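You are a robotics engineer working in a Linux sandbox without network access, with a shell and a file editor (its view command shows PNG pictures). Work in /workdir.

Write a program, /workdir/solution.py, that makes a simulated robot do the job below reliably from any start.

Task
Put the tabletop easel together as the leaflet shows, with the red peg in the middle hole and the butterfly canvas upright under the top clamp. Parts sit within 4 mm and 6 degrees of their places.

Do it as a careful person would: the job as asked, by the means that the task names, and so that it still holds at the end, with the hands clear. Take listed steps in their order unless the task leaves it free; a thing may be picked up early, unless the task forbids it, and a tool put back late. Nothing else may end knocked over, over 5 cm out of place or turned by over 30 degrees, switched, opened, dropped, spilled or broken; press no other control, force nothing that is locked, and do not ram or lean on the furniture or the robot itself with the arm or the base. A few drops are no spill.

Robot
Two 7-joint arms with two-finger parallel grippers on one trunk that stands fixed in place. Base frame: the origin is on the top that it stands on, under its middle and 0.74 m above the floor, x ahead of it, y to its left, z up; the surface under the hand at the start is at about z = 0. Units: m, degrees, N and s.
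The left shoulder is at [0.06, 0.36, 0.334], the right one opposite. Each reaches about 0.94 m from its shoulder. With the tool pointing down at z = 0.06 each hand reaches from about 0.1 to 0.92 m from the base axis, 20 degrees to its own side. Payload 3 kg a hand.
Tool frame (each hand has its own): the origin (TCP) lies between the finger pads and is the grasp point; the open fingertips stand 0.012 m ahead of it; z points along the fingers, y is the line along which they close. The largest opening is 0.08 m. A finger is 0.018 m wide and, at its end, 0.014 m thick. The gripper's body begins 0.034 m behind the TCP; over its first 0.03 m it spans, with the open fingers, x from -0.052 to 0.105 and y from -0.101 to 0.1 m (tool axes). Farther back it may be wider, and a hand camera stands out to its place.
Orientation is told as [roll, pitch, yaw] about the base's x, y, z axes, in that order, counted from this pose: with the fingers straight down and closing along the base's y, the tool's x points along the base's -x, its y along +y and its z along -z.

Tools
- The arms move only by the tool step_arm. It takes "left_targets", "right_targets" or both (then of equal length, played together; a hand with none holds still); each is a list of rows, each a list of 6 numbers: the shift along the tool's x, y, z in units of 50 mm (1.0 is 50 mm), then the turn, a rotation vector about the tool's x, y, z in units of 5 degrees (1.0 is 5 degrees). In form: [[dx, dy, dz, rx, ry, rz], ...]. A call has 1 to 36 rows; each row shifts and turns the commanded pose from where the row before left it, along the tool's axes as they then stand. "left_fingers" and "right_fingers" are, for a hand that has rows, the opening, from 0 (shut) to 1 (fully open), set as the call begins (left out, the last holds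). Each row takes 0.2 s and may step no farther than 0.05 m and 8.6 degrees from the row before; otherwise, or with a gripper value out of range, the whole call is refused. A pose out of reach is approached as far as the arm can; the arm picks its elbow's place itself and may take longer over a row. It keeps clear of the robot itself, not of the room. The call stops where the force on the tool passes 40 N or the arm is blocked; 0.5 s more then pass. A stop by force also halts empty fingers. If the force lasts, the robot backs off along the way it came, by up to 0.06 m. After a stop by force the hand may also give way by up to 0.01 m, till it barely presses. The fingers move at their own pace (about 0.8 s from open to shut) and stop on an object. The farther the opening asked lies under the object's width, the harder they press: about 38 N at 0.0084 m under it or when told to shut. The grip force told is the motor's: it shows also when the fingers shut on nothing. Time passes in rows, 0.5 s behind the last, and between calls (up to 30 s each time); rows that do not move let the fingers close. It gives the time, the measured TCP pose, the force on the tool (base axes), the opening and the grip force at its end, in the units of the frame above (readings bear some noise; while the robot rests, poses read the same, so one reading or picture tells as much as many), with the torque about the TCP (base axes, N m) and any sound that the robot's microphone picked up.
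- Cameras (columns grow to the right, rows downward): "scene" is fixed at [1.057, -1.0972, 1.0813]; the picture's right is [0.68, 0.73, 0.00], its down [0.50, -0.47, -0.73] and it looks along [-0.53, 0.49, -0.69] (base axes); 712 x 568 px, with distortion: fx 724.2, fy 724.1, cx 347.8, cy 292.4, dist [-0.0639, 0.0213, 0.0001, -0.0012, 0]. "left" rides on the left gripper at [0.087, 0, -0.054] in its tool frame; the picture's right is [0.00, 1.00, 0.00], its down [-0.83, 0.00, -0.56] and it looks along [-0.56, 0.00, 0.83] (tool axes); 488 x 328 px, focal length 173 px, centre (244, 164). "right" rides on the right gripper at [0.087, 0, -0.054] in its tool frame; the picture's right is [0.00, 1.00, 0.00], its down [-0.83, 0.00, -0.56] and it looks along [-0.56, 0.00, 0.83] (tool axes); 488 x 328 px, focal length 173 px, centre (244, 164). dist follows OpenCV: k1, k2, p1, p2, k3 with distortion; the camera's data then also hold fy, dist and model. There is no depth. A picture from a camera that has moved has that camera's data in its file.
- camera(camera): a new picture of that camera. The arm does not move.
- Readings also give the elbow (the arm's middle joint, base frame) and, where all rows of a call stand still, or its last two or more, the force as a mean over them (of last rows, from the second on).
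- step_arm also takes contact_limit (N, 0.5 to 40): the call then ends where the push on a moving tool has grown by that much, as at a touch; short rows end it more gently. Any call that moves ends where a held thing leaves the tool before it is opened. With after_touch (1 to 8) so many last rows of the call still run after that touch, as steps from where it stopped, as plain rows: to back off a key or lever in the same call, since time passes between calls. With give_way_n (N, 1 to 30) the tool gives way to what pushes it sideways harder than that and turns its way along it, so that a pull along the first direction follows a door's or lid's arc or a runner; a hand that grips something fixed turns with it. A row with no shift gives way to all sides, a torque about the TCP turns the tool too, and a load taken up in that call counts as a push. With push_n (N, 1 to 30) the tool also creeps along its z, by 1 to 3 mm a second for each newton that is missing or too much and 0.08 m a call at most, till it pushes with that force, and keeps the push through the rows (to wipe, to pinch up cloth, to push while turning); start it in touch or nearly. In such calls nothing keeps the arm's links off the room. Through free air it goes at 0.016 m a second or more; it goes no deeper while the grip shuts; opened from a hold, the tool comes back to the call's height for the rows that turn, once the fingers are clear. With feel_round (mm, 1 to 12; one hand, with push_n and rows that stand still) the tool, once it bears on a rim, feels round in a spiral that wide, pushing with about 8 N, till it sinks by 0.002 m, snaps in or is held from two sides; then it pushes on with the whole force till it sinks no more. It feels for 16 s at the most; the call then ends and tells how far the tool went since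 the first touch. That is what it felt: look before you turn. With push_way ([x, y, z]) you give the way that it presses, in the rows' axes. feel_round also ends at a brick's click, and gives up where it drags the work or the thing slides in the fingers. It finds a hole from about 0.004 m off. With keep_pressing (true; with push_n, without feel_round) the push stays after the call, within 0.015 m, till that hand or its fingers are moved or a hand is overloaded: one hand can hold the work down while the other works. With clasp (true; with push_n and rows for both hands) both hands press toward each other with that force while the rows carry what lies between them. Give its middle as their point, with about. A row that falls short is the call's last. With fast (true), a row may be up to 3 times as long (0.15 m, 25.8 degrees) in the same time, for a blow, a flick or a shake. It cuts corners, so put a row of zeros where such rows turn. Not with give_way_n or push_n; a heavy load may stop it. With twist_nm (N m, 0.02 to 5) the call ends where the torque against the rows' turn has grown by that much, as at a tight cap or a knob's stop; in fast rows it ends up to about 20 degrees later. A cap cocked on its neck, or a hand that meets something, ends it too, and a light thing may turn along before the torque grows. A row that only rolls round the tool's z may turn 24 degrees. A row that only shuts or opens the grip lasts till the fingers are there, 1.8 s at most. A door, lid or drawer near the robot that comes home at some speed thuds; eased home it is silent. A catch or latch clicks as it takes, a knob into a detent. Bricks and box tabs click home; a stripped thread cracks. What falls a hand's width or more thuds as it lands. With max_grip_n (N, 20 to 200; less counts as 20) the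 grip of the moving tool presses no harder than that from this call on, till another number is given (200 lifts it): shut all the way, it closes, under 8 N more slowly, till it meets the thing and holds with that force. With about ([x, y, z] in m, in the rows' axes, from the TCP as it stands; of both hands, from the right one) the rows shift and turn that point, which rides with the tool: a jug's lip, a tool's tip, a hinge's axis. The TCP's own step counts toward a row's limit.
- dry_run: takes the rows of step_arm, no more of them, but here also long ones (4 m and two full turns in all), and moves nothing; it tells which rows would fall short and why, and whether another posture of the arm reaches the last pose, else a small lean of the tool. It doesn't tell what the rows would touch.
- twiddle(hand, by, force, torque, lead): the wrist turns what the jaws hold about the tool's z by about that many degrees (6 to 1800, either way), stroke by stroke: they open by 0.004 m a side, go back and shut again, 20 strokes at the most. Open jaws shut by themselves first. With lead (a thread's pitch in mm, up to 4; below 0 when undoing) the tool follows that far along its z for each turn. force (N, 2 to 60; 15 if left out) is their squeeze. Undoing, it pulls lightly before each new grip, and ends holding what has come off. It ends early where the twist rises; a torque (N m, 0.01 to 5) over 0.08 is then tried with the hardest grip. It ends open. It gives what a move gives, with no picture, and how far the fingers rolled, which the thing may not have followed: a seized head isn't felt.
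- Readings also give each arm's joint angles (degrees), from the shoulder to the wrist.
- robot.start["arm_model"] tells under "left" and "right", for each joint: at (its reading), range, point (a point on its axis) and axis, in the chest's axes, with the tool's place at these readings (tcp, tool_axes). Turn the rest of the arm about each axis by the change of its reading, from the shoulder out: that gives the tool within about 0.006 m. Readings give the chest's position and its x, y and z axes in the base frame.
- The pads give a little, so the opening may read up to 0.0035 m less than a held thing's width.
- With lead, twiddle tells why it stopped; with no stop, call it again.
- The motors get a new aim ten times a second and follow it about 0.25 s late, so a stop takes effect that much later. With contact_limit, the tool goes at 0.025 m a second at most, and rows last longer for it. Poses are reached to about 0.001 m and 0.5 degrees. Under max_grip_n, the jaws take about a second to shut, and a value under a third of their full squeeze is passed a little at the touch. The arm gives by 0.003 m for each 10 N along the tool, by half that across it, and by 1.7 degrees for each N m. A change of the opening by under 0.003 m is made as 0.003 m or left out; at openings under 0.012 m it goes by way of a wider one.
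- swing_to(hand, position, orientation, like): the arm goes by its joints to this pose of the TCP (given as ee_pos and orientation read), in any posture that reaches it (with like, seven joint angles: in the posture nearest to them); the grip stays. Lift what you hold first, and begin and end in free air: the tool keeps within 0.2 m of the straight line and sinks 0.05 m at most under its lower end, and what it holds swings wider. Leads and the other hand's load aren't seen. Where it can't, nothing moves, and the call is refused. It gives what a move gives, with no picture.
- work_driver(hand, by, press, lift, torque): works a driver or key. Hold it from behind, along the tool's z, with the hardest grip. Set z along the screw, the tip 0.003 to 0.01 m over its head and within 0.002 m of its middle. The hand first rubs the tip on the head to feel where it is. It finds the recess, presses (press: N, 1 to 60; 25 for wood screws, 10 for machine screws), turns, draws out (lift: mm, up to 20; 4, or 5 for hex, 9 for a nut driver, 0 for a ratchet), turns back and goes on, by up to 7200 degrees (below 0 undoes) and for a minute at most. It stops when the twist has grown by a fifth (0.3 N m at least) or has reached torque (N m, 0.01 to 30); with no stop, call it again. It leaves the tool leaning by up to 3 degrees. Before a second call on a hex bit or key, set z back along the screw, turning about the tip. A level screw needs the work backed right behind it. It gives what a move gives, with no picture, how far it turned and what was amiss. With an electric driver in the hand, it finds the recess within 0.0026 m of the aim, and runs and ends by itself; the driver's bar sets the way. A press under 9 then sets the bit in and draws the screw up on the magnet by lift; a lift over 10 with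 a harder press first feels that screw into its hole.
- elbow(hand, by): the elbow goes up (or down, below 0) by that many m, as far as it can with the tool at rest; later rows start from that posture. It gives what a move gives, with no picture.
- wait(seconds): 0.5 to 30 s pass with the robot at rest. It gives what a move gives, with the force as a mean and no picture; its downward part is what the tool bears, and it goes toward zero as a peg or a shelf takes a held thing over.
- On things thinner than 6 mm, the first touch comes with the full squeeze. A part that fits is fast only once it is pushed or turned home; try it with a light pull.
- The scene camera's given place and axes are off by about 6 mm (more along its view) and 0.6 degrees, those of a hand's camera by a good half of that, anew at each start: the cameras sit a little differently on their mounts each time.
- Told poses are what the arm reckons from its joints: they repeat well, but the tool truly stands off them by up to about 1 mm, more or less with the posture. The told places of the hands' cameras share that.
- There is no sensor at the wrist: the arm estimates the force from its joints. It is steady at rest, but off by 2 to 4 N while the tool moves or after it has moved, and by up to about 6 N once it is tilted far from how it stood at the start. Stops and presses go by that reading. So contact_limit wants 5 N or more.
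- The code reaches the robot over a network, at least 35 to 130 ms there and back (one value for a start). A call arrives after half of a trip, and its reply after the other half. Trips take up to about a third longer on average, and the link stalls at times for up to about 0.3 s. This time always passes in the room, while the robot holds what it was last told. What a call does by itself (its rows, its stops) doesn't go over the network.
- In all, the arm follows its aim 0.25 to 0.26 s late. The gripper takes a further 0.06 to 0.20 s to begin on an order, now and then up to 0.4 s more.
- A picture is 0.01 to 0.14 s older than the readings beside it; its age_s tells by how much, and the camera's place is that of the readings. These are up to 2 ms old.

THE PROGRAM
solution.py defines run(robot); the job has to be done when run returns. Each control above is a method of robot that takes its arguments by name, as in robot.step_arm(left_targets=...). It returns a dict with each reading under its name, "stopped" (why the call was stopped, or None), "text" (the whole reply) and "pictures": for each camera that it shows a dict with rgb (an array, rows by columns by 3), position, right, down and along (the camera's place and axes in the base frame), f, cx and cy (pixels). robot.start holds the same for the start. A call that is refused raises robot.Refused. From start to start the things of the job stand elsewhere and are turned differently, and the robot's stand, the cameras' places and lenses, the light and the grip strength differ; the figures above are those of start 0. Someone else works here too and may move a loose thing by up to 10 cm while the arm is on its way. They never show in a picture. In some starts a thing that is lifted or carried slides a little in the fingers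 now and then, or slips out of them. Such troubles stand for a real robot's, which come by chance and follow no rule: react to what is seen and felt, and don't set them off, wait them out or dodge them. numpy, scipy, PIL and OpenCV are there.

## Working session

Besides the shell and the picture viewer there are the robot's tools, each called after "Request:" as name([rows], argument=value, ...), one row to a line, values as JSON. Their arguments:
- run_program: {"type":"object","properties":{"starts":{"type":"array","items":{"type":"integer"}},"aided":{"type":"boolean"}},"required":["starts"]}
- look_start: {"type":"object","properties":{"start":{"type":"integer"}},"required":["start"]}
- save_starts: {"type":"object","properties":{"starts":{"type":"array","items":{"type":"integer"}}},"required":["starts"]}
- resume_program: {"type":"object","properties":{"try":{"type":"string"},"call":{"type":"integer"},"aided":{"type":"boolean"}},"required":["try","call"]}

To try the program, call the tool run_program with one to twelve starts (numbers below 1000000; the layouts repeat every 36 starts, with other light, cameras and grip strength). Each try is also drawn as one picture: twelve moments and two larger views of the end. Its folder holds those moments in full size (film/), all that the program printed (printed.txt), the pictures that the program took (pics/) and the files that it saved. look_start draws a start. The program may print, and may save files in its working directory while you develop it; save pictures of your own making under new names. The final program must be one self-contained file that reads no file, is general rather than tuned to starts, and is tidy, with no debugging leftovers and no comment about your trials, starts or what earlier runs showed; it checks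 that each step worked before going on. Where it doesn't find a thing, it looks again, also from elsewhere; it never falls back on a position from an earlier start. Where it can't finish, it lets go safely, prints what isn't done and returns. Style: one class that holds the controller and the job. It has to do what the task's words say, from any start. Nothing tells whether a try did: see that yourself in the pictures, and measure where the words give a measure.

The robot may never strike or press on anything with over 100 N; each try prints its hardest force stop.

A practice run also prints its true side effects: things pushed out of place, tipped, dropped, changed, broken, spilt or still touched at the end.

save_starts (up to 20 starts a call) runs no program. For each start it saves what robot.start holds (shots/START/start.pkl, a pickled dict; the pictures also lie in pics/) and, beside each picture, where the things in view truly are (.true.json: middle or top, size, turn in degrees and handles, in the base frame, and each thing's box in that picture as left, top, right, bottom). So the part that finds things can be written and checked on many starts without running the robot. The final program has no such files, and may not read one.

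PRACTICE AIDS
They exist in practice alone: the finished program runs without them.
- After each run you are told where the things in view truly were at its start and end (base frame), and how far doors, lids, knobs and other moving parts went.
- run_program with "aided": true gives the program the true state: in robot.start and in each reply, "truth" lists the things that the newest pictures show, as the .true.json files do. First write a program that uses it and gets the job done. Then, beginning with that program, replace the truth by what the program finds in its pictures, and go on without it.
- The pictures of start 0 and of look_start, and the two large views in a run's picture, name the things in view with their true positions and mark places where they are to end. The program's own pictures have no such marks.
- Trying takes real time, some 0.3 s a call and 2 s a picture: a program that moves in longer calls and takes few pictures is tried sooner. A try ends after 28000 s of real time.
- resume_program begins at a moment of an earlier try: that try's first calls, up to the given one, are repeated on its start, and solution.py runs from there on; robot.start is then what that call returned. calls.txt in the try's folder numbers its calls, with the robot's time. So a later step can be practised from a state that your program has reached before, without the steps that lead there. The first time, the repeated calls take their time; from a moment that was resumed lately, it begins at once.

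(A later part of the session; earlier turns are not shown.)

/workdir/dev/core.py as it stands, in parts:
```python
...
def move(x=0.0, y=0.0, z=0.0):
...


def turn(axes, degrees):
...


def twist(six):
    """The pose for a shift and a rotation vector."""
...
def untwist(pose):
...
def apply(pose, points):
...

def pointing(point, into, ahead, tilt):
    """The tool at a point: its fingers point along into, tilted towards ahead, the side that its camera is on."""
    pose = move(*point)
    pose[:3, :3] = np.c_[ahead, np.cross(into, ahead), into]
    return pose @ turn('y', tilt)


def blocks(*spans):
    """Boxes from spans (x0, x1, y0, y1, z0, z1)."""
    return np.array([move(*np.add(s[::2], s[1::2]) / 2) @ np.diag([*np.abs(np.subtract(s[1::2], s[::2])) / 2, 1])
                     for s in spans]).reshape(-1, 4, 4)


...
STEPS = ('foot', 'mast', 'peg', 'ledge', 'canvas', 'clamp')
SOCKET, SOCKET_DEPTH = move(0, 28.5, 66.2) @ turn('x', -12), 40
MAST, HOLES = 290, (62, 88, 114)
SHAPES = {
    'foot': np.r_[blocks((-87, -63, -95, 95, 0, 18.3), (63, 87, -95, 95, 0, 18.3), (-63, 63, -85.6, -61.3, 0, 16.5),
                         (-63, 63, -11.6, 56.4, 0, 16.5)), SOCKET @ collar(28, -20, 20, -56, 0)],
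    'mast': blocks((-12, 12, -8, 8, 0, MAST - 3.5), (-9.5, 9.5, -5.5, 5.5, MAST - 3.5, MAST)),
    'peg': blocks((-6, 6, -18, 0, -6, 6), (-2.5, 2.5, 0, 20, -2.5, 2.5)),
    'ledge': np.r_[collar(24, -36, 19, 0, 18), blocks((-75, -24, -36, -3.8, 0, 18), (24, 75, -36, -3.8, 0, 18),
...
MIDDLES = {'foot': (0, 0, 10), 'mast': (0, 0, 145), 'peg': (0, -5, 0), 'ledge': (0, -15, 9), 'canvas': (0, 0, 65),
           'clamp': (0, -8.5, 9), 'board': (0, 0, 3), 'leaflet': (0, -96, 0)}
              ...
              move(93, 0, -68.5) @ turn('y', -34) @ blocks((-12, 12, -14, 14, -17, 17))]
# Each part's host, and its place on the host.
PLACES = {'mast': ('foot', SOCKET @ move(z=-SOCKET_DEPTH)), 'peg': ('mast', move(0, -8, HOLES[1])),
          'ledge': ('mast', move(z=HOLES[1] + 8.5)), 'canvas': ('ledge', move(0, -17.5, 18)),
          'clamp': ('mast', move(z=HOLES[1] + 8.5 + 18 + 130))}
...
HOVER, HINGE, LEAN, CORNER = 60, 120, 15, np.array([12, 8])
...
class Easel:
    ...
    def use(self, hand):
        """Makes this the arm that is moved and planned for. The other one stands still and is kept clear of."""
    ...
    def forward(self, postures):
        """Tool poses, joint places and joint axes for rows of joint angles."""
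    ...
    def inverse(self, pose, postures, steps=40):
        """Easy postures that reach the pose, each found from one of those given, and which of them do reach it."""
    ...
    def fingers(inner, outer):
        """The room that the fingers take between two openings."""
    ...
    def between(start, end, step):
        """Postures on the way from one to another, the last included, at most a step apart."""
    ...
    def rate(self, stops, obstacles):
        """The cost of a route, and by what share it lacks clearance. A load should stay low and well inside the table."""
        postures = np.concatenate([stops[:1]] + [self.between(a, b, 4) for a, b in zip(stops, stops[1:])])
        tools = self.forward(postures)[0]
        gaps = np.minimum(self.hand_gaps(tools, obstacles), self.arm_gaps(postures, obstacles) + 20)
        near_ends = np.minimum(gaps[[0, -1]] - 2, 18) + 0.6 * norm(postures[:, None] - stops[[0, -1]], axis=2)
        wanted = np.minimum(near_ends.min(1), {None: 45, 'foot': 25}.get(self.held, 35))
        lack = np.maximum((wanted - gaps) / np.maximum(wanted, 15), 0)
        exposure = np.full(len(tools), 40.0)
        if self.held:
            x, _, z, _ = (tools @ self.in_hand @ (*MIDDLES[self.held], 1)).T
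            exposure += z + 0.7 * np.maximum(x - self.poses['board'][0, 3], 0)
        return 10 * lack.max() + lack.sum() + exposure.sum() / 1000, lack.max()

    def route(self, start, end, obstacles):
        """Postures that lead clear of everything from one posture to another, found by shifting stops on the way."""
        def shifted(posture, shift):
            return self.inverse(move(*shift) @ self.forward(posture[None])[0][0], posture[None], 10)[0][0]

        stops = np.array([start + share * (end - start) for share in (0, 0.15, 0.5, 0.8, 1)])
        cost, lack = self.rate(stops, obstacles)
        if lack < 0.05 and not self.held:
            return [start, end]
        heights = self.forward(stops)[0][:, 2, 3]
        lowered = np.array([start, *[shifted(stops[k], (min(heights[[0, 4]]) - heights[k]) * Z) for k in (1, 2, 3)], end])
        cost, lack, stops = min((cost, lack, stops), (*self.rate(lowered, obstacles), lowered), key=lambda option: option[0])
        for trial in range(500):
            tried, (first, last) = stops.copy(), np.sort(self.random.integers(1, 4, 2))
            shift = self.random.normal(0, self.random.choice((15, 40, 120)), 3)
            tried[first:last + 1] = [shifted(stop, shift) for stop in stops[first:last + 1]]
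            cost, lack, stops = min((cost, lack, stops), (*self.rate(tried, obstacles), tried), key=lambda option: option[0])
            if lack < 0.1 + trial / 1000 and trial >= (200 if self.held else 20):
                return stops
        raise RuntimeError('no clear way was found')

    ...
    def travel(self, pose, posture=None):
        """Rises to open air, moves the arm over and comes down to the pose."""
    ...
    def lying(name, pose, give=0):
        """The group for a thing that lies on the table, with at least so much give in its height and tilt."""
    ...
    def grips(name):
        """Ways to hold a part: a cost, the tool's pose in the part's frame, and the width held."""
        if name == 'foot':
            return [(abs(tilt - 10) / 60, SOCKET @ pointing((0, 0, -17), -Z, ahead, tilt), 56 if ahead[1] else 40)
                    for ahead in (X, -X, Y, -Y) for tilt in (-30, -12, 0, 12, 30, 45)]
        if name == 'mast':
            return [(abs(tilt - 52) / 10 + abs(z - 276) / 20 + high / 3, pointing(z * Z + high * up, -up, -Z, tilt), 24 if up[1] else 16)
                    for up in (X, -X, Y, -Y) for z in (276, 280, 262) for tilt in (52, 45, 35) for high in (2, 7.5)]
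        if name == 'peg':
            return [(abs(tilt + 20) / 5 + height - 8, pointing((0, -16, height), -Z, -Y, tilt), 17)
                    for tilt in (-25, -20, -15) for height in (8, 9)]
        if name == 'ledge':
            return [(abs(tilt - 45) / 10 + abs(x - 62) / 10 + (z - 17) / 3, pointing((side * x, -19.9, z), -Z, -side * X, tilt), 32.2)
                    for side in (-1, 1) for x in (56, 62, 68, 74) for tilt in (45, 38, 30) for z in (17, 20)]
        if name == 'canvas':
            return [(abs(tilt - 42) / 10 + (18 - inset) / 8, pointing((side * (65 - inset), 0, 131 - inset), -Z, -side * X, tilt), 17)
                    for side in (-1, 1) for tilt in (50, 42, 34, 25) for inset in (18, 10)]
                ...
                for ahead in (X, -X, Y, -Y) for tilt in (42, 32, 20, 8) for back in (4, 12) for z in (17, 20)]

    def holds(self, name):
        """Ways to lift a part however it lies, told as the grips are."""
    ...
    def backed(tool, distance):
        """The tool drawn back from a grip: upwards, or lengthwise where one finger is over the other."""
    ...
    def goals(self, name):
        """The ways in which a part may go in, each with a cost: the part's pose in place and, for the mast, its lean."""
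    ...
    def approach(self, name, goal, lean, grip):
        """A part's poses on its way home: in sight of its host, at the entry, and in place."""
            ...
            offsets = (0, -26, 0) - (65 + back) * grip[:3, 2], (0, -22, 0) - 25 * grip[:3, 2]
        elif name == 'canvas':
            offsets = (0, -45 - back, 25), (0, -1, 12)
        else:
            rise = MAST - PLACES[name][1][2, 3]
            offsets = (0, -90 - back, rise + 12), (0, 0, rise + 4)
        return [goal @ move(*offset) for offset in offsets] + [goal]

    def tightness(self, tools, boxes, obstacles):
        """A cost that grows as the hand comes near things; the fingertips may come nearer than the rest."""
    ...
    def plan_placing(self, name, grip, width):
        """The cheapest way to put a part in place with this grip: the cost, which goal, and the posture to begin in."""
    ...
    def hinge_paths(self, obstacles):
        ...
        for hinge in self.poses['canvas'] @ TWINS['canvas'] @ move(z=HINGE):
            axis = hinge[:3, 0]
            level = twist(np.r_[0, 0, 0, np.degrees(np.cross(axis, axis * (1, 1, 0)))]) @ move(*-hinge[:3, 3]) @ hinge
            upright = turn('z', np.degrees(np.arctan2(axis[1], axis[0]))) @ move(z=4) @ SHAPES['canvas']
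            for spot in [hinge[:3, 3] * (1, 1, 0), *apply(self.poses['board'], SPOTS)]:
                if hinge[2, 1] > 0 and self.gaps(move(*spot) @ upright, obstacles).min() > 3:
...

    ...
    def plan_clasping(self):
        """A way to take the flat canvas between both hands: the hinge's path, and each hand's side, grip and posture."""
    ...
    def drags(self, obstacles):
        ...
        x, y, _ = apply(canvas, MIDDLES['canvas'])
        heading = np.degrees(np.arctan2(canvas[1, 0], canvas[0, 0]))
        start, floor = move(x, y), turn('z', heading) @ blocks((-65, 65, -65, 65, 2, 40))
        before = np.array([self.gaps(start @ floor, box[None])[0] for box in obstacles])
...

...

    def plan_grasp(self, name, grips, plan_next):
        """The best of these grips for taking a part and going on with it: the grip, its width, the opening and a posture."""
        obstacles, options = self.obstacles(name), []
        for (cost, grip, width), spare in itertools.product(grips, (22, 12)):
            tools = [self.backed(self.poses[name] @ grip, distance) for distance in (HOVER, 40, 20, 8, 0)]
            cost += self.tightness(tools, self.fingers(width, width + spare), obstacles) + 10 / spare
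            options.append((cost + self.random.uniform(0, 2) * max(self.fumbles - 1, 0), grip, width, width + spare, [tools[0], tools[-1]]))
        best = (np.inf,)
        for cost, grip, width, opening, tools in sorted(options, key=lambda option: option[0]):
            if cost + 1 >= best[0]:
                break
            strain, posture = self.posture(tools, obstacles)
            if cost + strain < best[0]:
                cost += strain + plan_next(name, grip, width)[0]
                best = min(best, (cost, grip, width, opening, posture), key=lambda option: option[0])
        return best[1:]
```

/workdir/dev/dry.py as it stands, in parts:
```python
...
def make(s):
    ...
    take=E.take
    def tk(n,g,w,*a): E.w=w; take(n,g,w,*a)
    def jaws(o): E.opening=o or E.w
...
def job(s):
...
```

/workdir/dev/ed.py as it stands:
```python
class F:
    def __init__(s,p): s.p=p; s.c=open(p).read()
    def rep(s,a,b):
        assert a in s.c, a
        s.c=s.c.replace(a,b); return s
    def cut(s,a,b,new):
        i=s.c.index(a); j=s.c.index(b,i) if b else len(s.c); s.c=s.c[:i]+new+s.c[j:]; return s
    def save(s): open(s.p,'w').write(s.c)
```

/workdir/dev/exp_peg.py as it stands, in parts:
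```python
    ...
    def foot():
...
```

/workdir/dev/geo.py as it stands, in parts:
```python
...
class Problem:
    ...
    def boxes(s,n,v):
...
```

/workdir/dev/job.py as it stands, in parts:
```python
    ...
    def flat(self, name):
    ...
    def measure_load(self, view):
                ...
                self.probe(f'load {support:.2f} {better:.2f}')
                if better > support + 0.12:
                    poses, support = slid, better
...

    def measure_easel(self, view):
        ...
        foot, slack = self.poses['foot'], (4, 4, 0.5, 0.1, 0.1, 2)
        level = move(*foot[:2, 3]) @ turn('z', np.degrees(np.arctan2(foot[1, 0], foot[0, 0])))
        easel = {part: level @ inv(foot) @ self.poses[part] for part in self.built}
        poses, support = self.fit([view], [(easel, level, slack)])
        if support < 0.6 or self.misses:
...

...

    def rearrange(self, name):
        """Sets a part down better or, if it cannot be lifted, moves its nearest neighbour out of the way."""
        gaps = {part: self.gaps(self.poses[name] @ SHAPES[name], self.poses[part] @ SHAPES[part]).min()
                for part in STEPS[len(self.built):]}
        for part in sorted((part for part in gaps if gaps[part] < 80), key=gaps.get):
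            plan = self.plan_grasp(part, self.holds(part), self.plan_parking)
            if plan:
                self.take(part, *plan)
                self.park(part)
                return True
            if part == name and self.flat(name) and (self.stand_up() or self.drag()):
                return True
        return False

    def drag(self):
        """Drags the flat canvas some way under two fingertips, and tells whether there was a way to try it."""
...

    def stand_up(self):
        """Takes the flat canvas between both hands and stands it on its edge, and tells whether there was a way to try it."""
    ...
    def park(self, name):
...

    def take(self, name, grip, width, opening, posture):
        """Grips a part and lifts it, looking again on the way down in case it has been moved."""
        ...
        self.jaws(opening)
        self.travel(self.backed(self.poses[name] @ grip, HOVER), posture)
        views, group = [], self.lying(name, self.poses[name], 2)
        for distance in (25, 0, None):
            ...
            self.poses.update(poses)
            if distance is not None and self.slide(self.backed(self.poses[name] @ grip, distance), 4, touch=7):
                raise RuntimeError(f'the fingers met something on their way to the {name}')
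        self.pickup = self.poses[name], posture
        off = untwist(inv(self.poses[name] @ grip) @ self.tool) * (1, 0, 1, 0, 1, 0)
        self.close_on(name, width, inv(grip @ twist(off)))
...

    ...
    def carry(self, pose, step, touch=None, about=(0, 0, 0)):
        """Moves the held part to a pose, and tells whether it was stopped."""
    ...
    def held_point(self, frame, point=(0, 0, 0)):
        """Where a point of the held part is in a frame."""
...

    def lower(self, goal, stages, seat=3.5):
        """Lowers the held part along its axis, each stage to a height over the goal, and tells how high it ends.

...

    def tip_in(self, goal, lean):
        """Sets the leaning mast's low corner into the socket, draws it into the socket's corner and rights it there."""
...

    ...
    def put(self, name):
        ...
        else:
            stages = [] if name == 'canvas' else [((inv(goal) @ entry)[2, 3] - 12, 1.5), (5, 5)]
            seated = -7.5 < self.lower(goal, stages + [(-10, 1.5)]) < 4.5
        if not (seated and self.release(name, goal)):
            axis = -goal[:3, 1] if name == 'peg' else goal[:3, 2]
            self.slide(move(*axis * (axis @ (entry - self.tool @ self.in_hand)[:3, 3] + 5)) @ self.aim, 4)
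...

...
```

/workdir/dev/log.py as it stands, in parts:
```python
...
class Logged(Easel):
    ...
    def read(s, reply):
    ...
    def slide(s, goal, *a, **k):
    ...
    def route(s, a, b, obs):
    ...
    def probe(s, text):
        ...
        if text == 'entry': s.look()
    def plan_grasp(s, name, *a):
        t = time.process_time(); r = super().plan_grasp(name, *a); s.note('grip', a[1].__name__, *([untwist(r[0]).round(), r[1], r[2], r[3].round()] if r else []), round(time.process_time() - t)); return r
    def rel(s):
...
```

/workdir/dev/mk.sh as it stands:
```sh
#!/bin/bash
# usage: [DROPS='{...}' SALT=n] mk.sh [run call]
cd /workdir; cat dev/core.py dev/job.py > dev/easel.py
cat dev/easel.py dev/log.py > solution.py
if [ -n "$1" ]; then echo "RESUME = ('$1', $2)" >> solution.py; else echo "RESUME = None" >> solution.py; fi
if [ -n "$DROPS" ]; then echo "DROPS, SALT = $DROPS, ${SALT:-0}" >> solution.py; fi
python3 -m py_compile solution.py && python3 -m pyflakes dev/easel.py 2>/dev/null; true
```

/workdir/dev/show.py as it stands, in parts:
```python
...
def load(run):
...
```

```bash
cd /workdir; python3 - <<'E'
import sys; sys.path.insert(0,'dev')
from ed import F
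c=F('dev/core.py')
c.rep('''def blocks(*spans):''','''def levelled(pose, column):
    """The pose turned about its origin so that one of its axes comes level."""
    axis, origin = pose[:3, column], move(*pose[:3, 3])
    return origin @ twist(np.r_[0, 0, 0, np.degrees(np.cross(axis, axis * (1, 1, 0)))]) @ inv(origin) @ pose


def blocks(*spans):''')
c.rep('''            axis = hinge[:3, 0]
            level = twist(np.r_[0, 0, 0, np.degrees(np.cross(axis, axis * (1, 1, 0)))]) @ move(*-hinge[:3, 3]) @ hinge
            upright = turn('z', np.degrees(np.arctan2(axis[1], axis[0]))) @ move(z=4) @ SHAPES['canvas']
''','''            level = move(*-hinge[:3, 3]) @ levelled(hinge, 0)
            upright = turn('z', bearing(hinge)) @ move(z=4) @ SHAPES['canvas']
''').rep('''def pointing(''','''def bearing(pose):
    return np.degrees(np.arctan2(pose[1, 0], pose[0, 0]))


def pointing(''').rep("        heading = np.degrees(np.arctan2(canvas[1, 0], canvas[0, 0]))\n","        heading = bearing(canvas)\n")
c.rep("(abs(tilt + 20) / 5 + height - 8, pointing","(abs(tilt + 20) / 5 + height - 9, pointing").rep("for height in (8, 9)]","for height in (9, 9.8)]")
c.cut("    def plan_grasp(",None,'''    def plan_grasp(self, name, grips, plan_next):
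        """The best of these grips for taking a part and going on with it: the grip, its slant, width and opening, and a posture.

        On a part that lies askew the fingers may close at a slant, on the level, which sets it straight.
        """
        pose, obstacles, options = self.poses[name], self.obstacles(name), []
        for cost, grip, width in grips:
            ways = [(0.5, move(), 22), (0.9, move(), 12)]
            if 0.1 < abs((pose @ grip)[2, 1]) < 0.5:
                ways.append((5, inv(pose @ grip) @ levelled(pose @ grip, 1), 24))
            for extra, slant, spare in ways:
                tools = [self.backed(pose @ grip @ slant, distance) for distance in (HOVER, 40, 20, 8, 0)]
                extra += self.tightness(tools, self.fingers(width, width + spare), obstacles)
                extra += self.random.uniform(0, 2) * max(self.fumbles - 1, 0)
                options.append((cost + extra, grip, slant, width, width + spare, [tools[0], tools[-1]]))
        best = (np.inf,)
        for cost, grip, slant, width, opening, tools in sorted(options, key=lambda option: option[0]):
            if cost + 1 >= best[0]:
                break
            strain, posture = self.posture(tools, obstacles)
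            if cost + strain < best[0]:
                cost += strain + plan_next(name, grip, width)[0]
                best = min(best, (cost, grip, slant, width, opening, posture), key=lambda option: option[0])
        return best[1:]

    def hindrances(self, name):
        """The neighbours that have to go, if that is enough to get hold of a part."""
        gaps = {part: self.gaps(self.poses[name] @ SHAPES[name], self.poses[part] @ SHAPES[part]).min()
                for part in STEPS[len(self.built):] if part != name}
        known, near = self.poses, sorted((part for part in gaps if gaps[part] < 80), key=gaps.get)
        for count in range(len(near)):
            self.poses = {part: pose for part, pose in known.items() if part not in near[:count + 1]}
            plan = self.plan_clasping() if self.flat(name) else self.plan_grasp(name, self.holds(name), self.plan_parking)
            self.poses = known
            if plan:
                return near[count::-1]
        return []

''')
c.rep("# Each part's host, and its place on the host.","# Each part's host, and its place on the host. The mast leans back as far as its socket lets it.")
c.rep("PLACES = {'mast': ('foot', SOCKET @ move(z=-SOCKET_DEPTH)), 'peg'","SAG = move(z=20) @ turn('x', -0.9) @ move(z=-20)\nPLACES = {'mast': ('foot', SOCKET @ move(z=-SOCKET_DEPTH)), 'peg'")
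c.save()
j=F('dev/job.py')
j.cut("    def rearrange(self, name):","    def drag(self)",'''    def rearrange(self, name):
        """Sets a part down better or, if it cannot be lifted, moves a neighbour out of the way."""
        if self.shift(name) or (self.flat(name) and (self.stand_up() or self.drag())):
            return True
        return any(self.shift(part) for part in self.hindrances(name))

    def shift(self, name):
        """Moves a part to a free spot, and tells whether there was a way to take it."""
        plan = self.plan_grasp(name, self.holds(name), self.plan_parking)
        if plan:
            self.take(name, *plan)
            self.park(name)
        return bool(plan)

''')
j.rep("    def take(self, name, grip, width, opening, posture):","    def take(self, name, grip, slant, width, opening, posture):")
j.rep("self.travel(self.backed(self.poses[name] @ grip, HOVER), posture)","self.travel(self.backed(self.poses[name] @ grip @ slant, HOVER), posture)")
j.rep("self.slide(self.backed(self.poses[name] @ grip, distance), 4, touch=7)","self.slide(self.backed(self.poses[name] @ grip @ slant, distance), 4, touch=7)")
j.rep("self.lying(name, self.poses[name], 2)","self.lying(name, self.poses[name], 0 if name == 'peg' else 2)")
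j.rep("self.pickup = self.poses[name], posture","self.pickup = self.poses[name] @ grip @ slant @ inv(grip), posture")
j.rep("off = untwist(inv(self.poses[name] @ grip) @ self.tool)","off = untwist(inv(self.pickup[0] @ grip) @ self.tool)")
j.rep("                if better > support + 0.12:","                if better > support + min(0.02 + 0.01 * norm(untwist(inv(self.tool) @ slid[name] @ inv(self.in_hand))), 0.12):")
j.rep('''        level = move(*foot[:2, 3]) @ turn('z', np.degrees(np.arctan2(foot[1, 0], foot[0, 0])))
        easel = {part: level @ inv(foot) @ self.poses[part] for part in self.built}
''','''        level = move(*foot[:2, 3]) @ turn('z', bearing(foot))
        easel = {'foot': level}
        easel.update({part: level @ PLACES['mast'][1] @ SAG @ inv(self.poses['mast']) @ self.poses[part] for part in self.built[1:]})
''')
j.cut("    def lower(self","    def tip_in(",'''    def lower(self, goal, stages, seat=3.5, cants=(0, 0, 0)):
        """Lowers the held part along its axis, each stage to a height over the goal, and tells how high it ends.

        A touch within the seat ends it. Higher up the part may only stick, so it tries again, canted by each of these angles.
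        """
        for height, step in stages:
            for attempt, cant in enumerate(cants):
                if cant:
                    level, middle = self.held_point(goal)[2], move(*apply(self.in_hand, (0, 0, 9)))
                    self.in_hand = middle @ turn('y', cant) @ inv(middle) @ self.in_hand
                    self.carry(goal @ move(z=level), 1)
                stopped = self.carry(goal @ move(z=height), step, 7 if attempt else 5)
                self.probe(f'lower {height} {self.held_point(goal)} {stopped}')
                if not stopped or self.held_point(goal)[2] < seat:
                    break
            if stopped:
                break
        return self.held_point(goal)[2]

    def thread_on(self, goal, top):
        """Slides a collar over the mast's top and down to its seat. If it bears on the top, it is not pressed."""
        return (self.lower(goal, [(top - 8, 1.5)], cants=[0]) < top - 1.5
                and -7.5 < self.lower(goal, [(top - 12, 1.5), (5, 5), (-10, 1.5)], cants=(0, 0, 2.5, -5, 7.5, -10, 5)) < 4.5)

''')
j.rep('''        else:
            stages = [] if name == 'canvas' else [((inv(goal) @ entry)[2, 3] - 12, 1.5), (5, 5)]
            seated = -7.5 < self.lower(goal, stages + [(-10, 1.5)]) < 4.5
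''','''        elif name == 'canvas':
            seated = -7.5 < self.lower(goal, [(-10, 1.5)]) < 4.5
        else:
            seated = self.thread_on(goal, MAST - PLACES[name][1][2, 3])
''')
j.save()
F('dev/log.py').rep("[untwist(r[0]).round(), r[1], r[2], r[3].round()]","[untwist(r[0]).round(), untwist(r[1])[3:].round(), r[2], r[3], r[4].round()]").save()
F('dev/dry.py').rep("def tk(n,g,w,*a): E.w=w; take(n,g,w,*a)","def tk(n,g,s,w,*a): E.w=w; take(n,g,s,w,*a)").save()
E
dev/mk.sh; cat > dev/t68.py <<'E'
from show import *
for run in sys.argv[1:]:
    D,E,view=load(run); import re
    call=[int(m[1:].split()[0]) for m in open(f'runs/{run}/notes.txt') if 'put mast] BEGIN' in m][0]
    E.__dict__.update(D['snaps'][call]); x=[l for l in D['L'] if l['call']<=call][-1]; E.read(x['read']); S=dict(E.__dict__); E.use('right'); E.aim=S['aim']
    E.joints=E.inverse(E.aim,E.joints[None])[0][0]; E.tool=E.aim; E.opening=E.held_width
    cost,index,posture=E.plan_placing('mast',inv(E.in_hand),E.held_width); pose=E.approach('mast',*E.goals('mast')[index][1:],inv(E.in_hand))[0]@inv(E.in_hand)
    r=E.route(E.joints,E.inverse(pose,posture[None])[0][0],E.obstacles()); P=np.concatenate([r[:1]]+[E.between(a,b,2) for a,b in zip(r,r[1:])]); T=E.forward(P)[0]@E.in_hand
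    print(run,'board',E.poses['board'][:2,3],len(P))
    for t in T[np.linspace(0,len(T)-1,9).astype(int)]: print('  ',t[:3,3].round(),apply(t,(0,0,290)).round())
E
OMP_NUM_THREADS=1 python3 dev/t68.py 051_start100 051_start102
```

```text
051_start100 board [ 278.3 -175.4] 103
   [ 259. -320.   82.] [266. -30.  81.]
   [ 274. -353.  157.] [314. -66. 163.]
   [ 287. -423.  174.] [ 365. -146.  205.]
   [ 278. -506.  145.] [ 396. -251.  217.]
   [ 254. -567.  112.] [ 405. -352.  234.]
   [ 281. -613.  116.] [ 444. -437.  279.]
   [ 293. -673.  125.] [ 451. -545.  331.]
   [ 300. -725.  123.] [ 430. -648.  370.]
   [ 328. -770.  104.] [ 398. -740.  384.]
051_start102 board [ 350.2 -253.3] 103
   [ 341. -397.   82.] [ 330. -108.   81.]
   [ 316. -417.  170.] [ 341. -128.  173.]
   [ 295. -447.  186.] [ 364. -167.  217.]
   [ 296. -488.  119.] [ 419. -238.  200.]
   [ 319. -519.   85.] [ 477. -315.  216.]
   [ 361. -552.   97.] [ 528. -391.  271.]
   [ 399. -600.  117.] [ 553. -487.  335.]
   [ 411. -679.  109.] [ 532. -614.  365.]
   [ 400. -770.  103.] [ 471. -740.  382.]
```

```bash
cd /workdir; python3 - <<'E'
import sys; sys.path.insert(0,'dev')
from ed import F
c=F('dev/core.py')
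c.rep('''            x, _, z, _ = (tools @ self.in_hand @ (*MIDDLES[self.held], 1)).T
            exposure += z + 0.7 * np.maximum(x - self.poses['board'][0, 3], 0)
''','''            boxes = (tools @ self.in_hand)[:, None] @ SHAPES[self.held]
            front = (boxes[..., 0, 3] + np.abs(boxes[..., 0, :3]).sum(2)).max(1)
            exposure += boxes[:, 0, 2, 3] + 0.01 * np.maximum(front - self.poses['board'][0, 3], 0) ** 2
''')
c.rep('''        def shifted(posture, shift):
            return self.inverse(move(*shift) @ self.forward(posture[None])[0][0], posture[None], 10)[0][0]
''','''        def shifted(posture, shift, spin=(0, 0, 0)):
            return self.inverse(move(*shift) @ self.forward(posture[None])[0][0] @ twist((0, 0, 0, *spin)), posture[None], 10)[0][0]
''')
c.rep('''            tried[first:last + 1] = [shifted(stop, shift) for stop in stops[first:last + 1]]
''','''            spin = self.random.normal(0, self.random.choice((0, 12)), 3)
            tried[first:last + 1] = [shifted(stop, shift, spin) for stop in stops[first:last + 1]]
''').rep("for trial in range(500):","for trial in range(600):").rep("(200 if self.held else 20)","(350 if self.held else 20)").rep("if lack < 0.1 + trial / 1000 and","if lack < 0.1 + trial / 1200 and")
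c.save()
E
dev/mk.sh; time OMP_NUM_THREADS=1 python3 dev/t68.py 051_start100 051_start102 051_start103
```

```text
051_start100 board [ 278.3 -175.4] 117
   [ 259. -320.   82.] [266. -30.  81.]
   [ 224. -313.  115.] [302. -41. 179.]
   [ 262. -437.  142.] [ 337. -159.  179.]
   [ 274. -582.  166.] [ 328. -297.  163.]
   [ 251. -679.  159.] [ 330. -400.  172.]
   [ 233. -730.  128.] [ 379. -489.  197.]
   [ 194. -792.  104.] [ 386. -617.  233.]
   [ 193. -798.   81.] [ 376. -701.  284.]
   [ 328. -770.  104.] [ 398. -740.  384.]
051_start102 board [ 350.2 -253.3] 112
   [ 341. -397.   82.] [ 330. -108.   81.]
   [ 356. -401.  128.] [ 352. -111.  133.]
   [ 361. -402.  158.] [ 365. -114.  195.]
   [ 299. -551.  190.] [ 382. -273.  197.]
   [ 211. -655.  208.] [ 369. -412.  204.]
   [ 177. -730.  186.] [ 383. -528.  207.]
   [ 114. -785.  165.] [ 362. -642.  214.]
   [ 214. -744.   78.] [ 422. -683.  271.]
   [ 400. -770.  103.] [ 471. -740.  382.]
051_start103 board [ 297.2 -193.8] 115
   [ 265. -335.   81.] [302. -47.  82.]
   [ 281. -346.  128.] [311. -58. 139.]
   [ 285. -351.  149.] [314. -67. 199.]
   [ 265. -499.  142.] [ 342. -221.  175.]
   [ 149. -624.  142.] [ 296. -375.  165.]
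   [ 132. -724.   94.] [ 329. -526.  171.]
   [ 123. -805.   76.] [ 335. -661.  211.]
   [ 209. -777.   64.] [ 384. -700.  282.]
   [ 348. -771.  104.] [ 419. -742.  383.]
real	0m26.322s
user	0m26.031s
sys	0m0.252s
```

```bash
cd /workdir; python3 - <<'E'
import sys; sys.path.insert(0,'dev')
from ed import F
c=F('dev/core.py')
c.rep('''            front = (boxes[..., 0, 3] + np.abs(boxes[..., 0, :3]).sum(2)).max(1)
            exposure += boxes[:, 0, 2, 3] + 0.01 * np.maximum(front - self.poses['board'][0, 3], 0) ** 2
''','''            stray = (np.abs(boxes[..., 0, 3] - self.poses['board'][0, 3] + 15) + np.abs(boxes[..., 0, :3]).sum(2)).max(1)
            exposure += boxes[:, 0, 2, 3] + 0.007 * stray ** 2
''')
c.cut("        heights = self.forward(stops)[0][:, 2, 3]","        for trial in range(600):",'''        places, straight = self.forward(stops)[0][:, :3, 3], stops
        for x, z in itertools.product((0, 45, 90), (60, 110, 170)):
            lane = [(self.poses['board'][0, 3] + x - places[k, 0] if self.held else 0, 0, z - places[k, 2]) for k in (1, 2, 3)]
            tried = np.array([start, *map(shifted, straight[1:4], lane), end])
            cost, lack, stops = min((cost, lack, stops), (*self.rate(tried, obstacles), tried), key=lambda option: option[0])
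''')
c.save()
F('dev/t68.py').rep("len(P))","len(P),np.round(E.rate(r,E.obstacles()),2).tolist())").save()
E
dev/mk.sh; time OMP_NUM_THREADS=1 python3 dev/t68.py 051_start100 051_start102 051_start103
```

```text
051_start100 board [ 278.3 -175.4] 111 [16.84, 0.11]
   [ 259. -320.   82.] [266. -30.  81.]
   [ 268. -297.  148.] [277.  -8. 166.]
   [ 289. -347.  172.] [303. -59. 202.]
   [ 281. -464.  147.] [ 318. -179.  184.]
   [ 208. -555.  114.] [ 292. -285.  178.]
   [ 204. -636.  112.] [ 366. -418.  213.]
   [ 157. -738.  129.] [ 366. -596.  271.]
   [ 227. -734.   93.] [ 393. -663.  320.]
   [ 328. -770.  104.] [ 398. -740.  384.]
051_start102 board [ 350.2 -253.3] 105 [14.74, 0.09]
   [ 341. -397.   82.] [ 330. -108.   81.]
   [ 354. -394.  106.] [ 338. -105.  126.]
   [ 360. -383.  111.] [ 342. -100.  174.]
   [ 325. -443.   94.] [ 359. -165.  170.]
   [ 306. -533.   81.] [ 415. -280.  171.]
   [ 304. -646.   84.] [ 466. -439.  206.]
   [ 242. -764.  101.] [ 440. -614.  250.]
   [ 281. -766.   82.] [ 449. -687.  305.]
   [ 400. -770.  103.] [ 471. -740.  382.]
051_start103 board [ 297.2 -193.8] 122 [16.26, 0.05]
   [ 265. -335.   81.] [302. -47.  82.]
   [ 259. -340.  102.] [344. -71. 171.]
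   [ 290. -455.  105.] [ 372. -187.  180.]
   [ 278. -607.   96.] [ 344. -331.  160.]
   [ 225. -700.   75.] [ 311. -436.  157.]
   [ 197. -757.   72.] [ 363. -544.  180.]
   [ 141. -824.   71.] [ 356. -682.  203.]
   [ 209. -804.   64.] [ 387. -722.  277.]
   [ 348. -771.  104.] [ 419. -742.  383.]
real	0m25.528s
user	0m25.166s
sys	0m0.348s
```

```bash
cd /workdir; OMP_NUM_THREADS=1 timeout 500 python3 dev/dry.py 49 55 | cut -c1-200; DROPS="dict(foot=.2,mast=.6,ledge=.6,canvas=.7,clamp=.6)" dev/mk.sh
```

```text
none 5 z,len,lack%,cpu med [ 0.  41.   0.   0.6] max [ 0.  89.   9.   0.7] edge [0. 0.]
foot 1 z,len,lack%,cpu med [61.2 28.   0.   6.3] max [61.2 28.   0.   6.3] edge [184.1 184.1]
mast 1 z,len,lack%,cpu med [174.4  53.    4.2   7.5] max [174.4  53.    4.2   7.5] edge [139.1 139.1]
peg 1 z,len,lack%,cpu med [90.5 62.   1.8  8.9] max [90.5 62.   1.8  8.9] edge [147.4 147.4]
ledge 1 z,len,lack%,cpu med [156.6  31.    0.    6.1] max [156.6  31.    0.    6.1] edge [154.2 154.2]
canvas 1 z,len,lack%,cpu med [143.   50.    0.    7.2] max [143.   50.    0.    7.2] edge [183.3 183.3]
clamp 1 z,len,lack%,cpu med [195.   23.    0.6   5. ] max [195.   23.    0.6   5. ] edge [101.9 101.9]
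```

Request:
run_program(starts=[102,108,109,110,111,112,113,114], aided=true)

```text
start 102: the program ran to its end; ended at 673 s after 306 calls; force stops 0; side effects: none; picture: runs/052_start102/film.png
truly, at the start (base frame, m): easel foot middle [0.298, -0.575, 0.035], turned -30.0 degrees; easel mast middle [0.335, -0.253, 0.021], turned -178.0 degrees; ledge peg middle [0.399, -0.131, 0.015], turned 92.0 degrees; canvas ledge middle [0.449, -0.39, 0.019], turned 179.0 degrees; butterfly canvas middle [0.268, -0.196, 0.071], turned 92.0 degrees; top clamp middle [0.409, -0.198, 0.02], turned 92.0 degrees; easel parts board middle [0.35, -0.253, 0.01], turned 92.0 degrees
truly, at the end (base frame, m): easel foot middle [0.394, -0.688, 0.035], turned -169.0 degrees; easel mast middle [0.404, -0.739, 0.169], turned -169.0 degrees; ledge peg middle [0.4, -0.719, 0.114], turned -163.0 degrees; canvas ledge middle [0.401, -0.723, 0.135], turned -169.0 degrees; butterfly canvas middle [0.402, -0.73, 0.205], turned -169.0 degrees; top clamp middle [0.406, -0.753, 0.272], turned -170.0 degrees; easel parts board middle [0.35, -0.253, 0.01], turned 92.0 degrees
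Setback: the canvas slipped out of the fingers.
The easel is put together.
built 6 cpu 127

start 108: the program ran to its end; ended at 1579 s after 819 calls; force stops 1, the hardest at 40 N; side effects: none; picture: runs/052_start108/film.png
truly, at the start (base frame, m): easel foot middle [0.303, -0.641, 0.035], turned 130.0 degrees; easel mast middle [0.311, -0.22, 0.021], turned 173.0 degrees; ledge peg middle [0.395, -0.109, 0.015], turned 83.0 degrees; canvas ledge middle [0.404, -0.332, 0.019], turned -171.0 degrees; butterfly canvas middle [0.254, -0.152, 0.071], turned 83.0 degrees; top clamp middle [0.446, -0.175, 0.013], turned -111.0 degrees; easel parts board middle [0.326, -0.221, 0.01], turned 83.0 degrees
truly, at the end (base frame, m): easel foot middle [0.366, -0.689, 0.035], turned -170.0 degrees; easel mast middle [0.375, -0.74, 0.169], turned -170.0 degrees; ledge peg middle [0.371, -0.721, 0.114], turned -165.0 degrees; canvas ledge middle [0.371, -0.724, 0.135], turned -170.0 degrees; butterfly canvas middle [0.372, -0.732, 0.205], turned -169.0 degrees; top clamp middle [0.377, -0.755, 0.272], turned -169.0 degrees; easel leaflet middle [0.06, -0.697, 0.133], turned 90.0 degrees; easel parts board middle [0.326, -0.221, 0.01], turned 83.0 degrees
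truly, parts that move: top paper chest drawer slides from 0 (shut) to 373 (open) mm: 0 at the start, 0 to 0 on the way, 0 at the end
Setback: the foot is not where it was.
Setback: the mast slipped out of the fingers.
Setback: the mast slipped out of the fingers.
Setback: the mast did not go into its place.
Setback: the ledge slipped out of the fingers.
Setback: the canvas slipped out of the fingers.
Setback: the canvas was lost between the hands.
Setback: the clamp slipped out of the fingers.
The easel is put together.
built 6 cpu 369

start 109: the program ran to its end; ended at 646 s after 350 calls; force stops 0; side effects: none; picture: runs/052_start109/film.png
truly, at the start (base frame, m): easel foot middle [0.288, -0.539, 0.035], turned -78.0 degrees; easel mast middle [0.289, -0.164, 0.021], turned 178.0 degrees; ledge peg middle [0.363, -0.047, 0.015], turned 88.0 degrees; canvas ledge middle [0.389, -0.307, 0.019], turned 168.0 degrees; butterfly canvas middle [0.227, -0.101, 0.071], turned 88.0 degrees; top clamp middle [0.368, -0.115, 0.02], turned 88.0 degrees; easel parts board middle [0.304, -0.164, 0.01], turned 88.0 degrees
truly, at the end (base frame, m): easel foot middle [0.347, -0.69, 0.035], turned -170.0 degrees; easel mast middle [0.355, -0.741, 0.169], turned -170.0 degrees; ledge peg middle [0.352, -0.721, 0.114], turned -165.0 degrees; canvas ledge middle [0.352, -0.725, 0.135], turned -170.0 degrees; butterfly canvas middle [0.354, -0.732, 0.205], turned -170.0 degrees; top clamp middle [0.358, -0.755, 0.272], turned -170.0 degrees
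Setback: the foot slipped out of the fingers.
Setback: the mast slipped out of the fingers.
Setback: the ledge slipped out of the fingers.
Setback: the canvas slipped out of the fingers.
Setback: the clamp is not where it was.
Setback: the clamp slipped out of the fingers.
The easel is put together.
built 6 cpu 120

start 110: the program ran to its end; ended at 620 s after 330 calls; force stops 0; side effects: none; picture: runs/052_start110/film.png
truly, at the start (base frame, m): easel foot middle [0.358, -0.556, 0.035], turned 71.0 degrees; easel mast middle [0.324, -0.215, 0.021], turned 178.0 degrees; ledge peg middle [0.396, -0.097, 0.015], turned 88.0 degrees; canvas ledge middle [0.401, -0.297, 0.019], turned 88.0 degrees; butterfly canvas middle [0.261, -0.153, 0.071], turned 88.0 degrees; top clamp middle [0.432, -0.161, 0.019], turned 105.0 degrees; easel parts board middle [0.339, -0.215, 0.01], turned 88.0 degrees; easel leaflet middle [0.119, -0.713, 0.133], turned 90.0 degrees
truly, at the end (base frame, m): easel foot middle [0.379, -0.691, 0.035], turned -170.0 degrees; easel mast middle [0.389, -0.742, 0.169], turned -170.0 degrees; ledge peg middle [0.385, -0.722, 0.114], turned -165.0 degrees; canvas ledge middle [0.385, -0.726, 0.135], turned -170.0 degrees; butterfly canvas middle [0.387, -0.733, 0.205], turned -170.0 degrees; top clamp middle [0.392, -0.756, 0.272], turned -170.0 degrees; easel leaflet middle [0.119, -0.713, 0.133], turned 90.0 degrees; easel parts board middle [0.339, -0.215, 0.01], turned 88.0 degrees
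Setback: the foot slipped out of the fingers.
Setback: the mast slipped out of the fingers.
Setback: the ledge slipped out of the fingers.
Setback: the canvas slipped out of the fingers.
Setback: the clamp slipped out of the fingers.
The easel is put together.
built 6 cpu 112

start 111: the program ran to its end; ended at 824 s after 427 calls; force stops 0; side effects: none; picture: runs/052_start111/film.png
truly, at the start (base frame, m): easel foot middle [0.322, -0.592, 0.035], turned -76.0 degrees; easel mast middle [0.264, -0.178, 0.021], turned 174.0 degrees; ledge peg middle [0.345, -0.065, 0.015], turned 84.0 degrees; canvas ledge middle [0.353, -0.278, 0.019], turned -69.0 degrees; butterfly canvas middle [0.205, -0.111, 0.071], turned 84.0 degrees; top clamp middle [0.391, -0.143, 0.016], turned 139.0 degrees
truly, at the end (base frame, m): easel foot middle [0.319, -0.69, 0.035], turned -170.0 degrees; easel mast middle [0.328, -0.741, 0.169], turned -170.0 degrees; ledge peg middle [0.324, -0.721, 0.114], turned -165.0 degrees; canvas ledge middle [0.324, -0.725, 0.135], turned -170.0 degrees; butterfly canvas middle [0.327, -0.732, 0.205], turned -170.0 degrees; top clamp middle [0.329, -0.756, 0.272], turned -170.0 degrees; easel leaflet middle [0.008, -0.69, 0.133], turned 85.0 degrees
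truly, parts that move: top paper chest drawer slides from 0 (shut) to 373 (open) mm: 0 at the start, 0 to 0 on the way, 0 at the end
Setback: the foot slipped out of the fingers.
Setback: the mast slipped out of the fingers.
Setback: the canvas slipped out of the fingers.
Setback: the fingers met something beside the canvas.
Setback: the clamp slipped out of the fingers.
The easel is put together.
built 6 cpu 150

start 112: the program ran to its end; ended at 708 s after 313 calls; force stops 0; side effects: none; picture: runs/052_start112/film.png
truly, at the start (base frame, m): easel foot middle [0.279, -0.574, 0.035], turned 27.0 degrees; easel mast middle [0.292, -0.161, 0.021], turned -177.0 degrees; ledge peg middle [0.355, -0.038, 0.015], turned 93.0 degrees; canvas ledge middle [0.415, -0.31, 0.019], turned -49.0 degrees; butterfly canvas middle [0.224, -0.104, 0.071], turned 93.0 degrees; top clamp middle [0.41, -0.131, 0.017], turned 42.0 degrees; easel parts board middle [0.307, -0.16, 0.01], turned 93.0 degrees
truly, at the end (base frame, m): easel foot middle [0.348, -0.69, 0.035], turned -169.0 degrees; easel mast middle [0.358, -0.741, 0.169], turned -169.0 degrees; ledge peg middle [0.354, -0.721, 0.114], turned -164.0 degrees; canvas ledge middle [0.355, -0.725, 0.135], turned -169.0 degrees; butterfly canvas middle [0.357, -0.732, 0.205], turned -169.0 degrees; top clamp middle [0.36, -0.756, 0.272], turned -169.0 degrees
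Setback: the canvas slipped out of the fingers.
The easel is put together.
built 6 cpu 133

start 113: the program ran to its end; ended at 642 s after 321 calls; force stops 0; side effects: none; picture: runs/052_start113/film.png
truly, at the start (base frame, m): easel foot middle [0.241, -0.554, 0.035], turned -130.0 degrees; easel mast middle [0.238, -0.21, 0.021], turned -177.0 degrees; ledge peg middle [0.301, -0.087, 0.015], turned 93.0 degrees; canvas ledge middle [0.326, -0.309, 0.019], turned -74.0 degrees; butterfly canvas middle [0.17, -0.153, 0.071], turned 93.0 degrees; top clamp middle [0.358, -0.158, 0.015], turned -149.0 degrees
truly, at the end (base frame, m): easel foot middle [0.294, -0.69, 0.035], turned -170.0 degrees; easel mast middle [0.303, -0.741, 0.169], turned 10.0 degrees; ledge peg middle [0.299, -0.721, 0.114], turned -164.0 degrees; canvas ledge middle [0.3, -0.725, 0.135], turned -170.0 degrees; butterfly canvas middle [0.302, -0.732, 0.205], turned -170.0 degrees; top clamp middle [0.306, -0.755, 0.272], turned -170.0 degrees
Setback: the mast slipped out of the fingers.
Setback: the canvas slipped out of the fingers.
Setback: the canvas slipped out of the fingers.
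Setback: the clamp is not where it was.
Setback: the clamp slipped out of the fingers.
The easel is put together.
built 6 cpu 131

start 114: the program ran to its end; ended at 527 s after 267 calls; force stops 0; side effects: none; picture: runs/052_start114/film.png
truly, at the start (base frame, m): easel foot middle [0.333, -0.565, 0.035], turned -136.0 degrees; easel mast middle [0.309, -0.209, 0.021], turned 175.0 degrees; ledge peg middle [0.388, -0.095, 0.015], turned 85.0 degrees; canvas ledge middle [0.409, -0.312, 0.019], turned 145.0 degrees; butterfly canvas middle [0.249, -0.144, 0.071], turned 85.0 degrees; top clamp middle [0.408, -0.2, 0.019], turned 86.0 degrees; easel parts board middle [0.324, -0.21, 0.01], turned 85.0 degrees; easel leaflet middle [0.054, -0.682, 0.133], turned 85.0 degrees
truly, at the end (base frame, m): easel foot middle [0.367, -0.688, 0.035], turned -170.0 degrees; easel mast middle [0.377, -0.739, 0.169], turned -170.0 degrees; ledge peg middle [0.373, -0.719, 0.114], turned -165.0 degrees; canvas ledge middle [0.373, -0.723, 0.135], turned -170.0 degrees; butterfly canvas middle [0.374, -0.73, 0.205], turned -170.0 degrees; top clamp middle [0.38, -0.753, 0.272], turned -169.0 degrees; easel leaflet middle [0.037, -0.677, 0.133], turned 89.0 degrees; easel parts board middle [0.324, -0.21, 0.01], turned 85.0 degrees
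Setback: the mast slipped out of the fingers.
Setback: the ledge slipped out of the fingers.
Setback: the clamp slipped out of the fingers.
The easel is put together.
built 6 cpu 94
```

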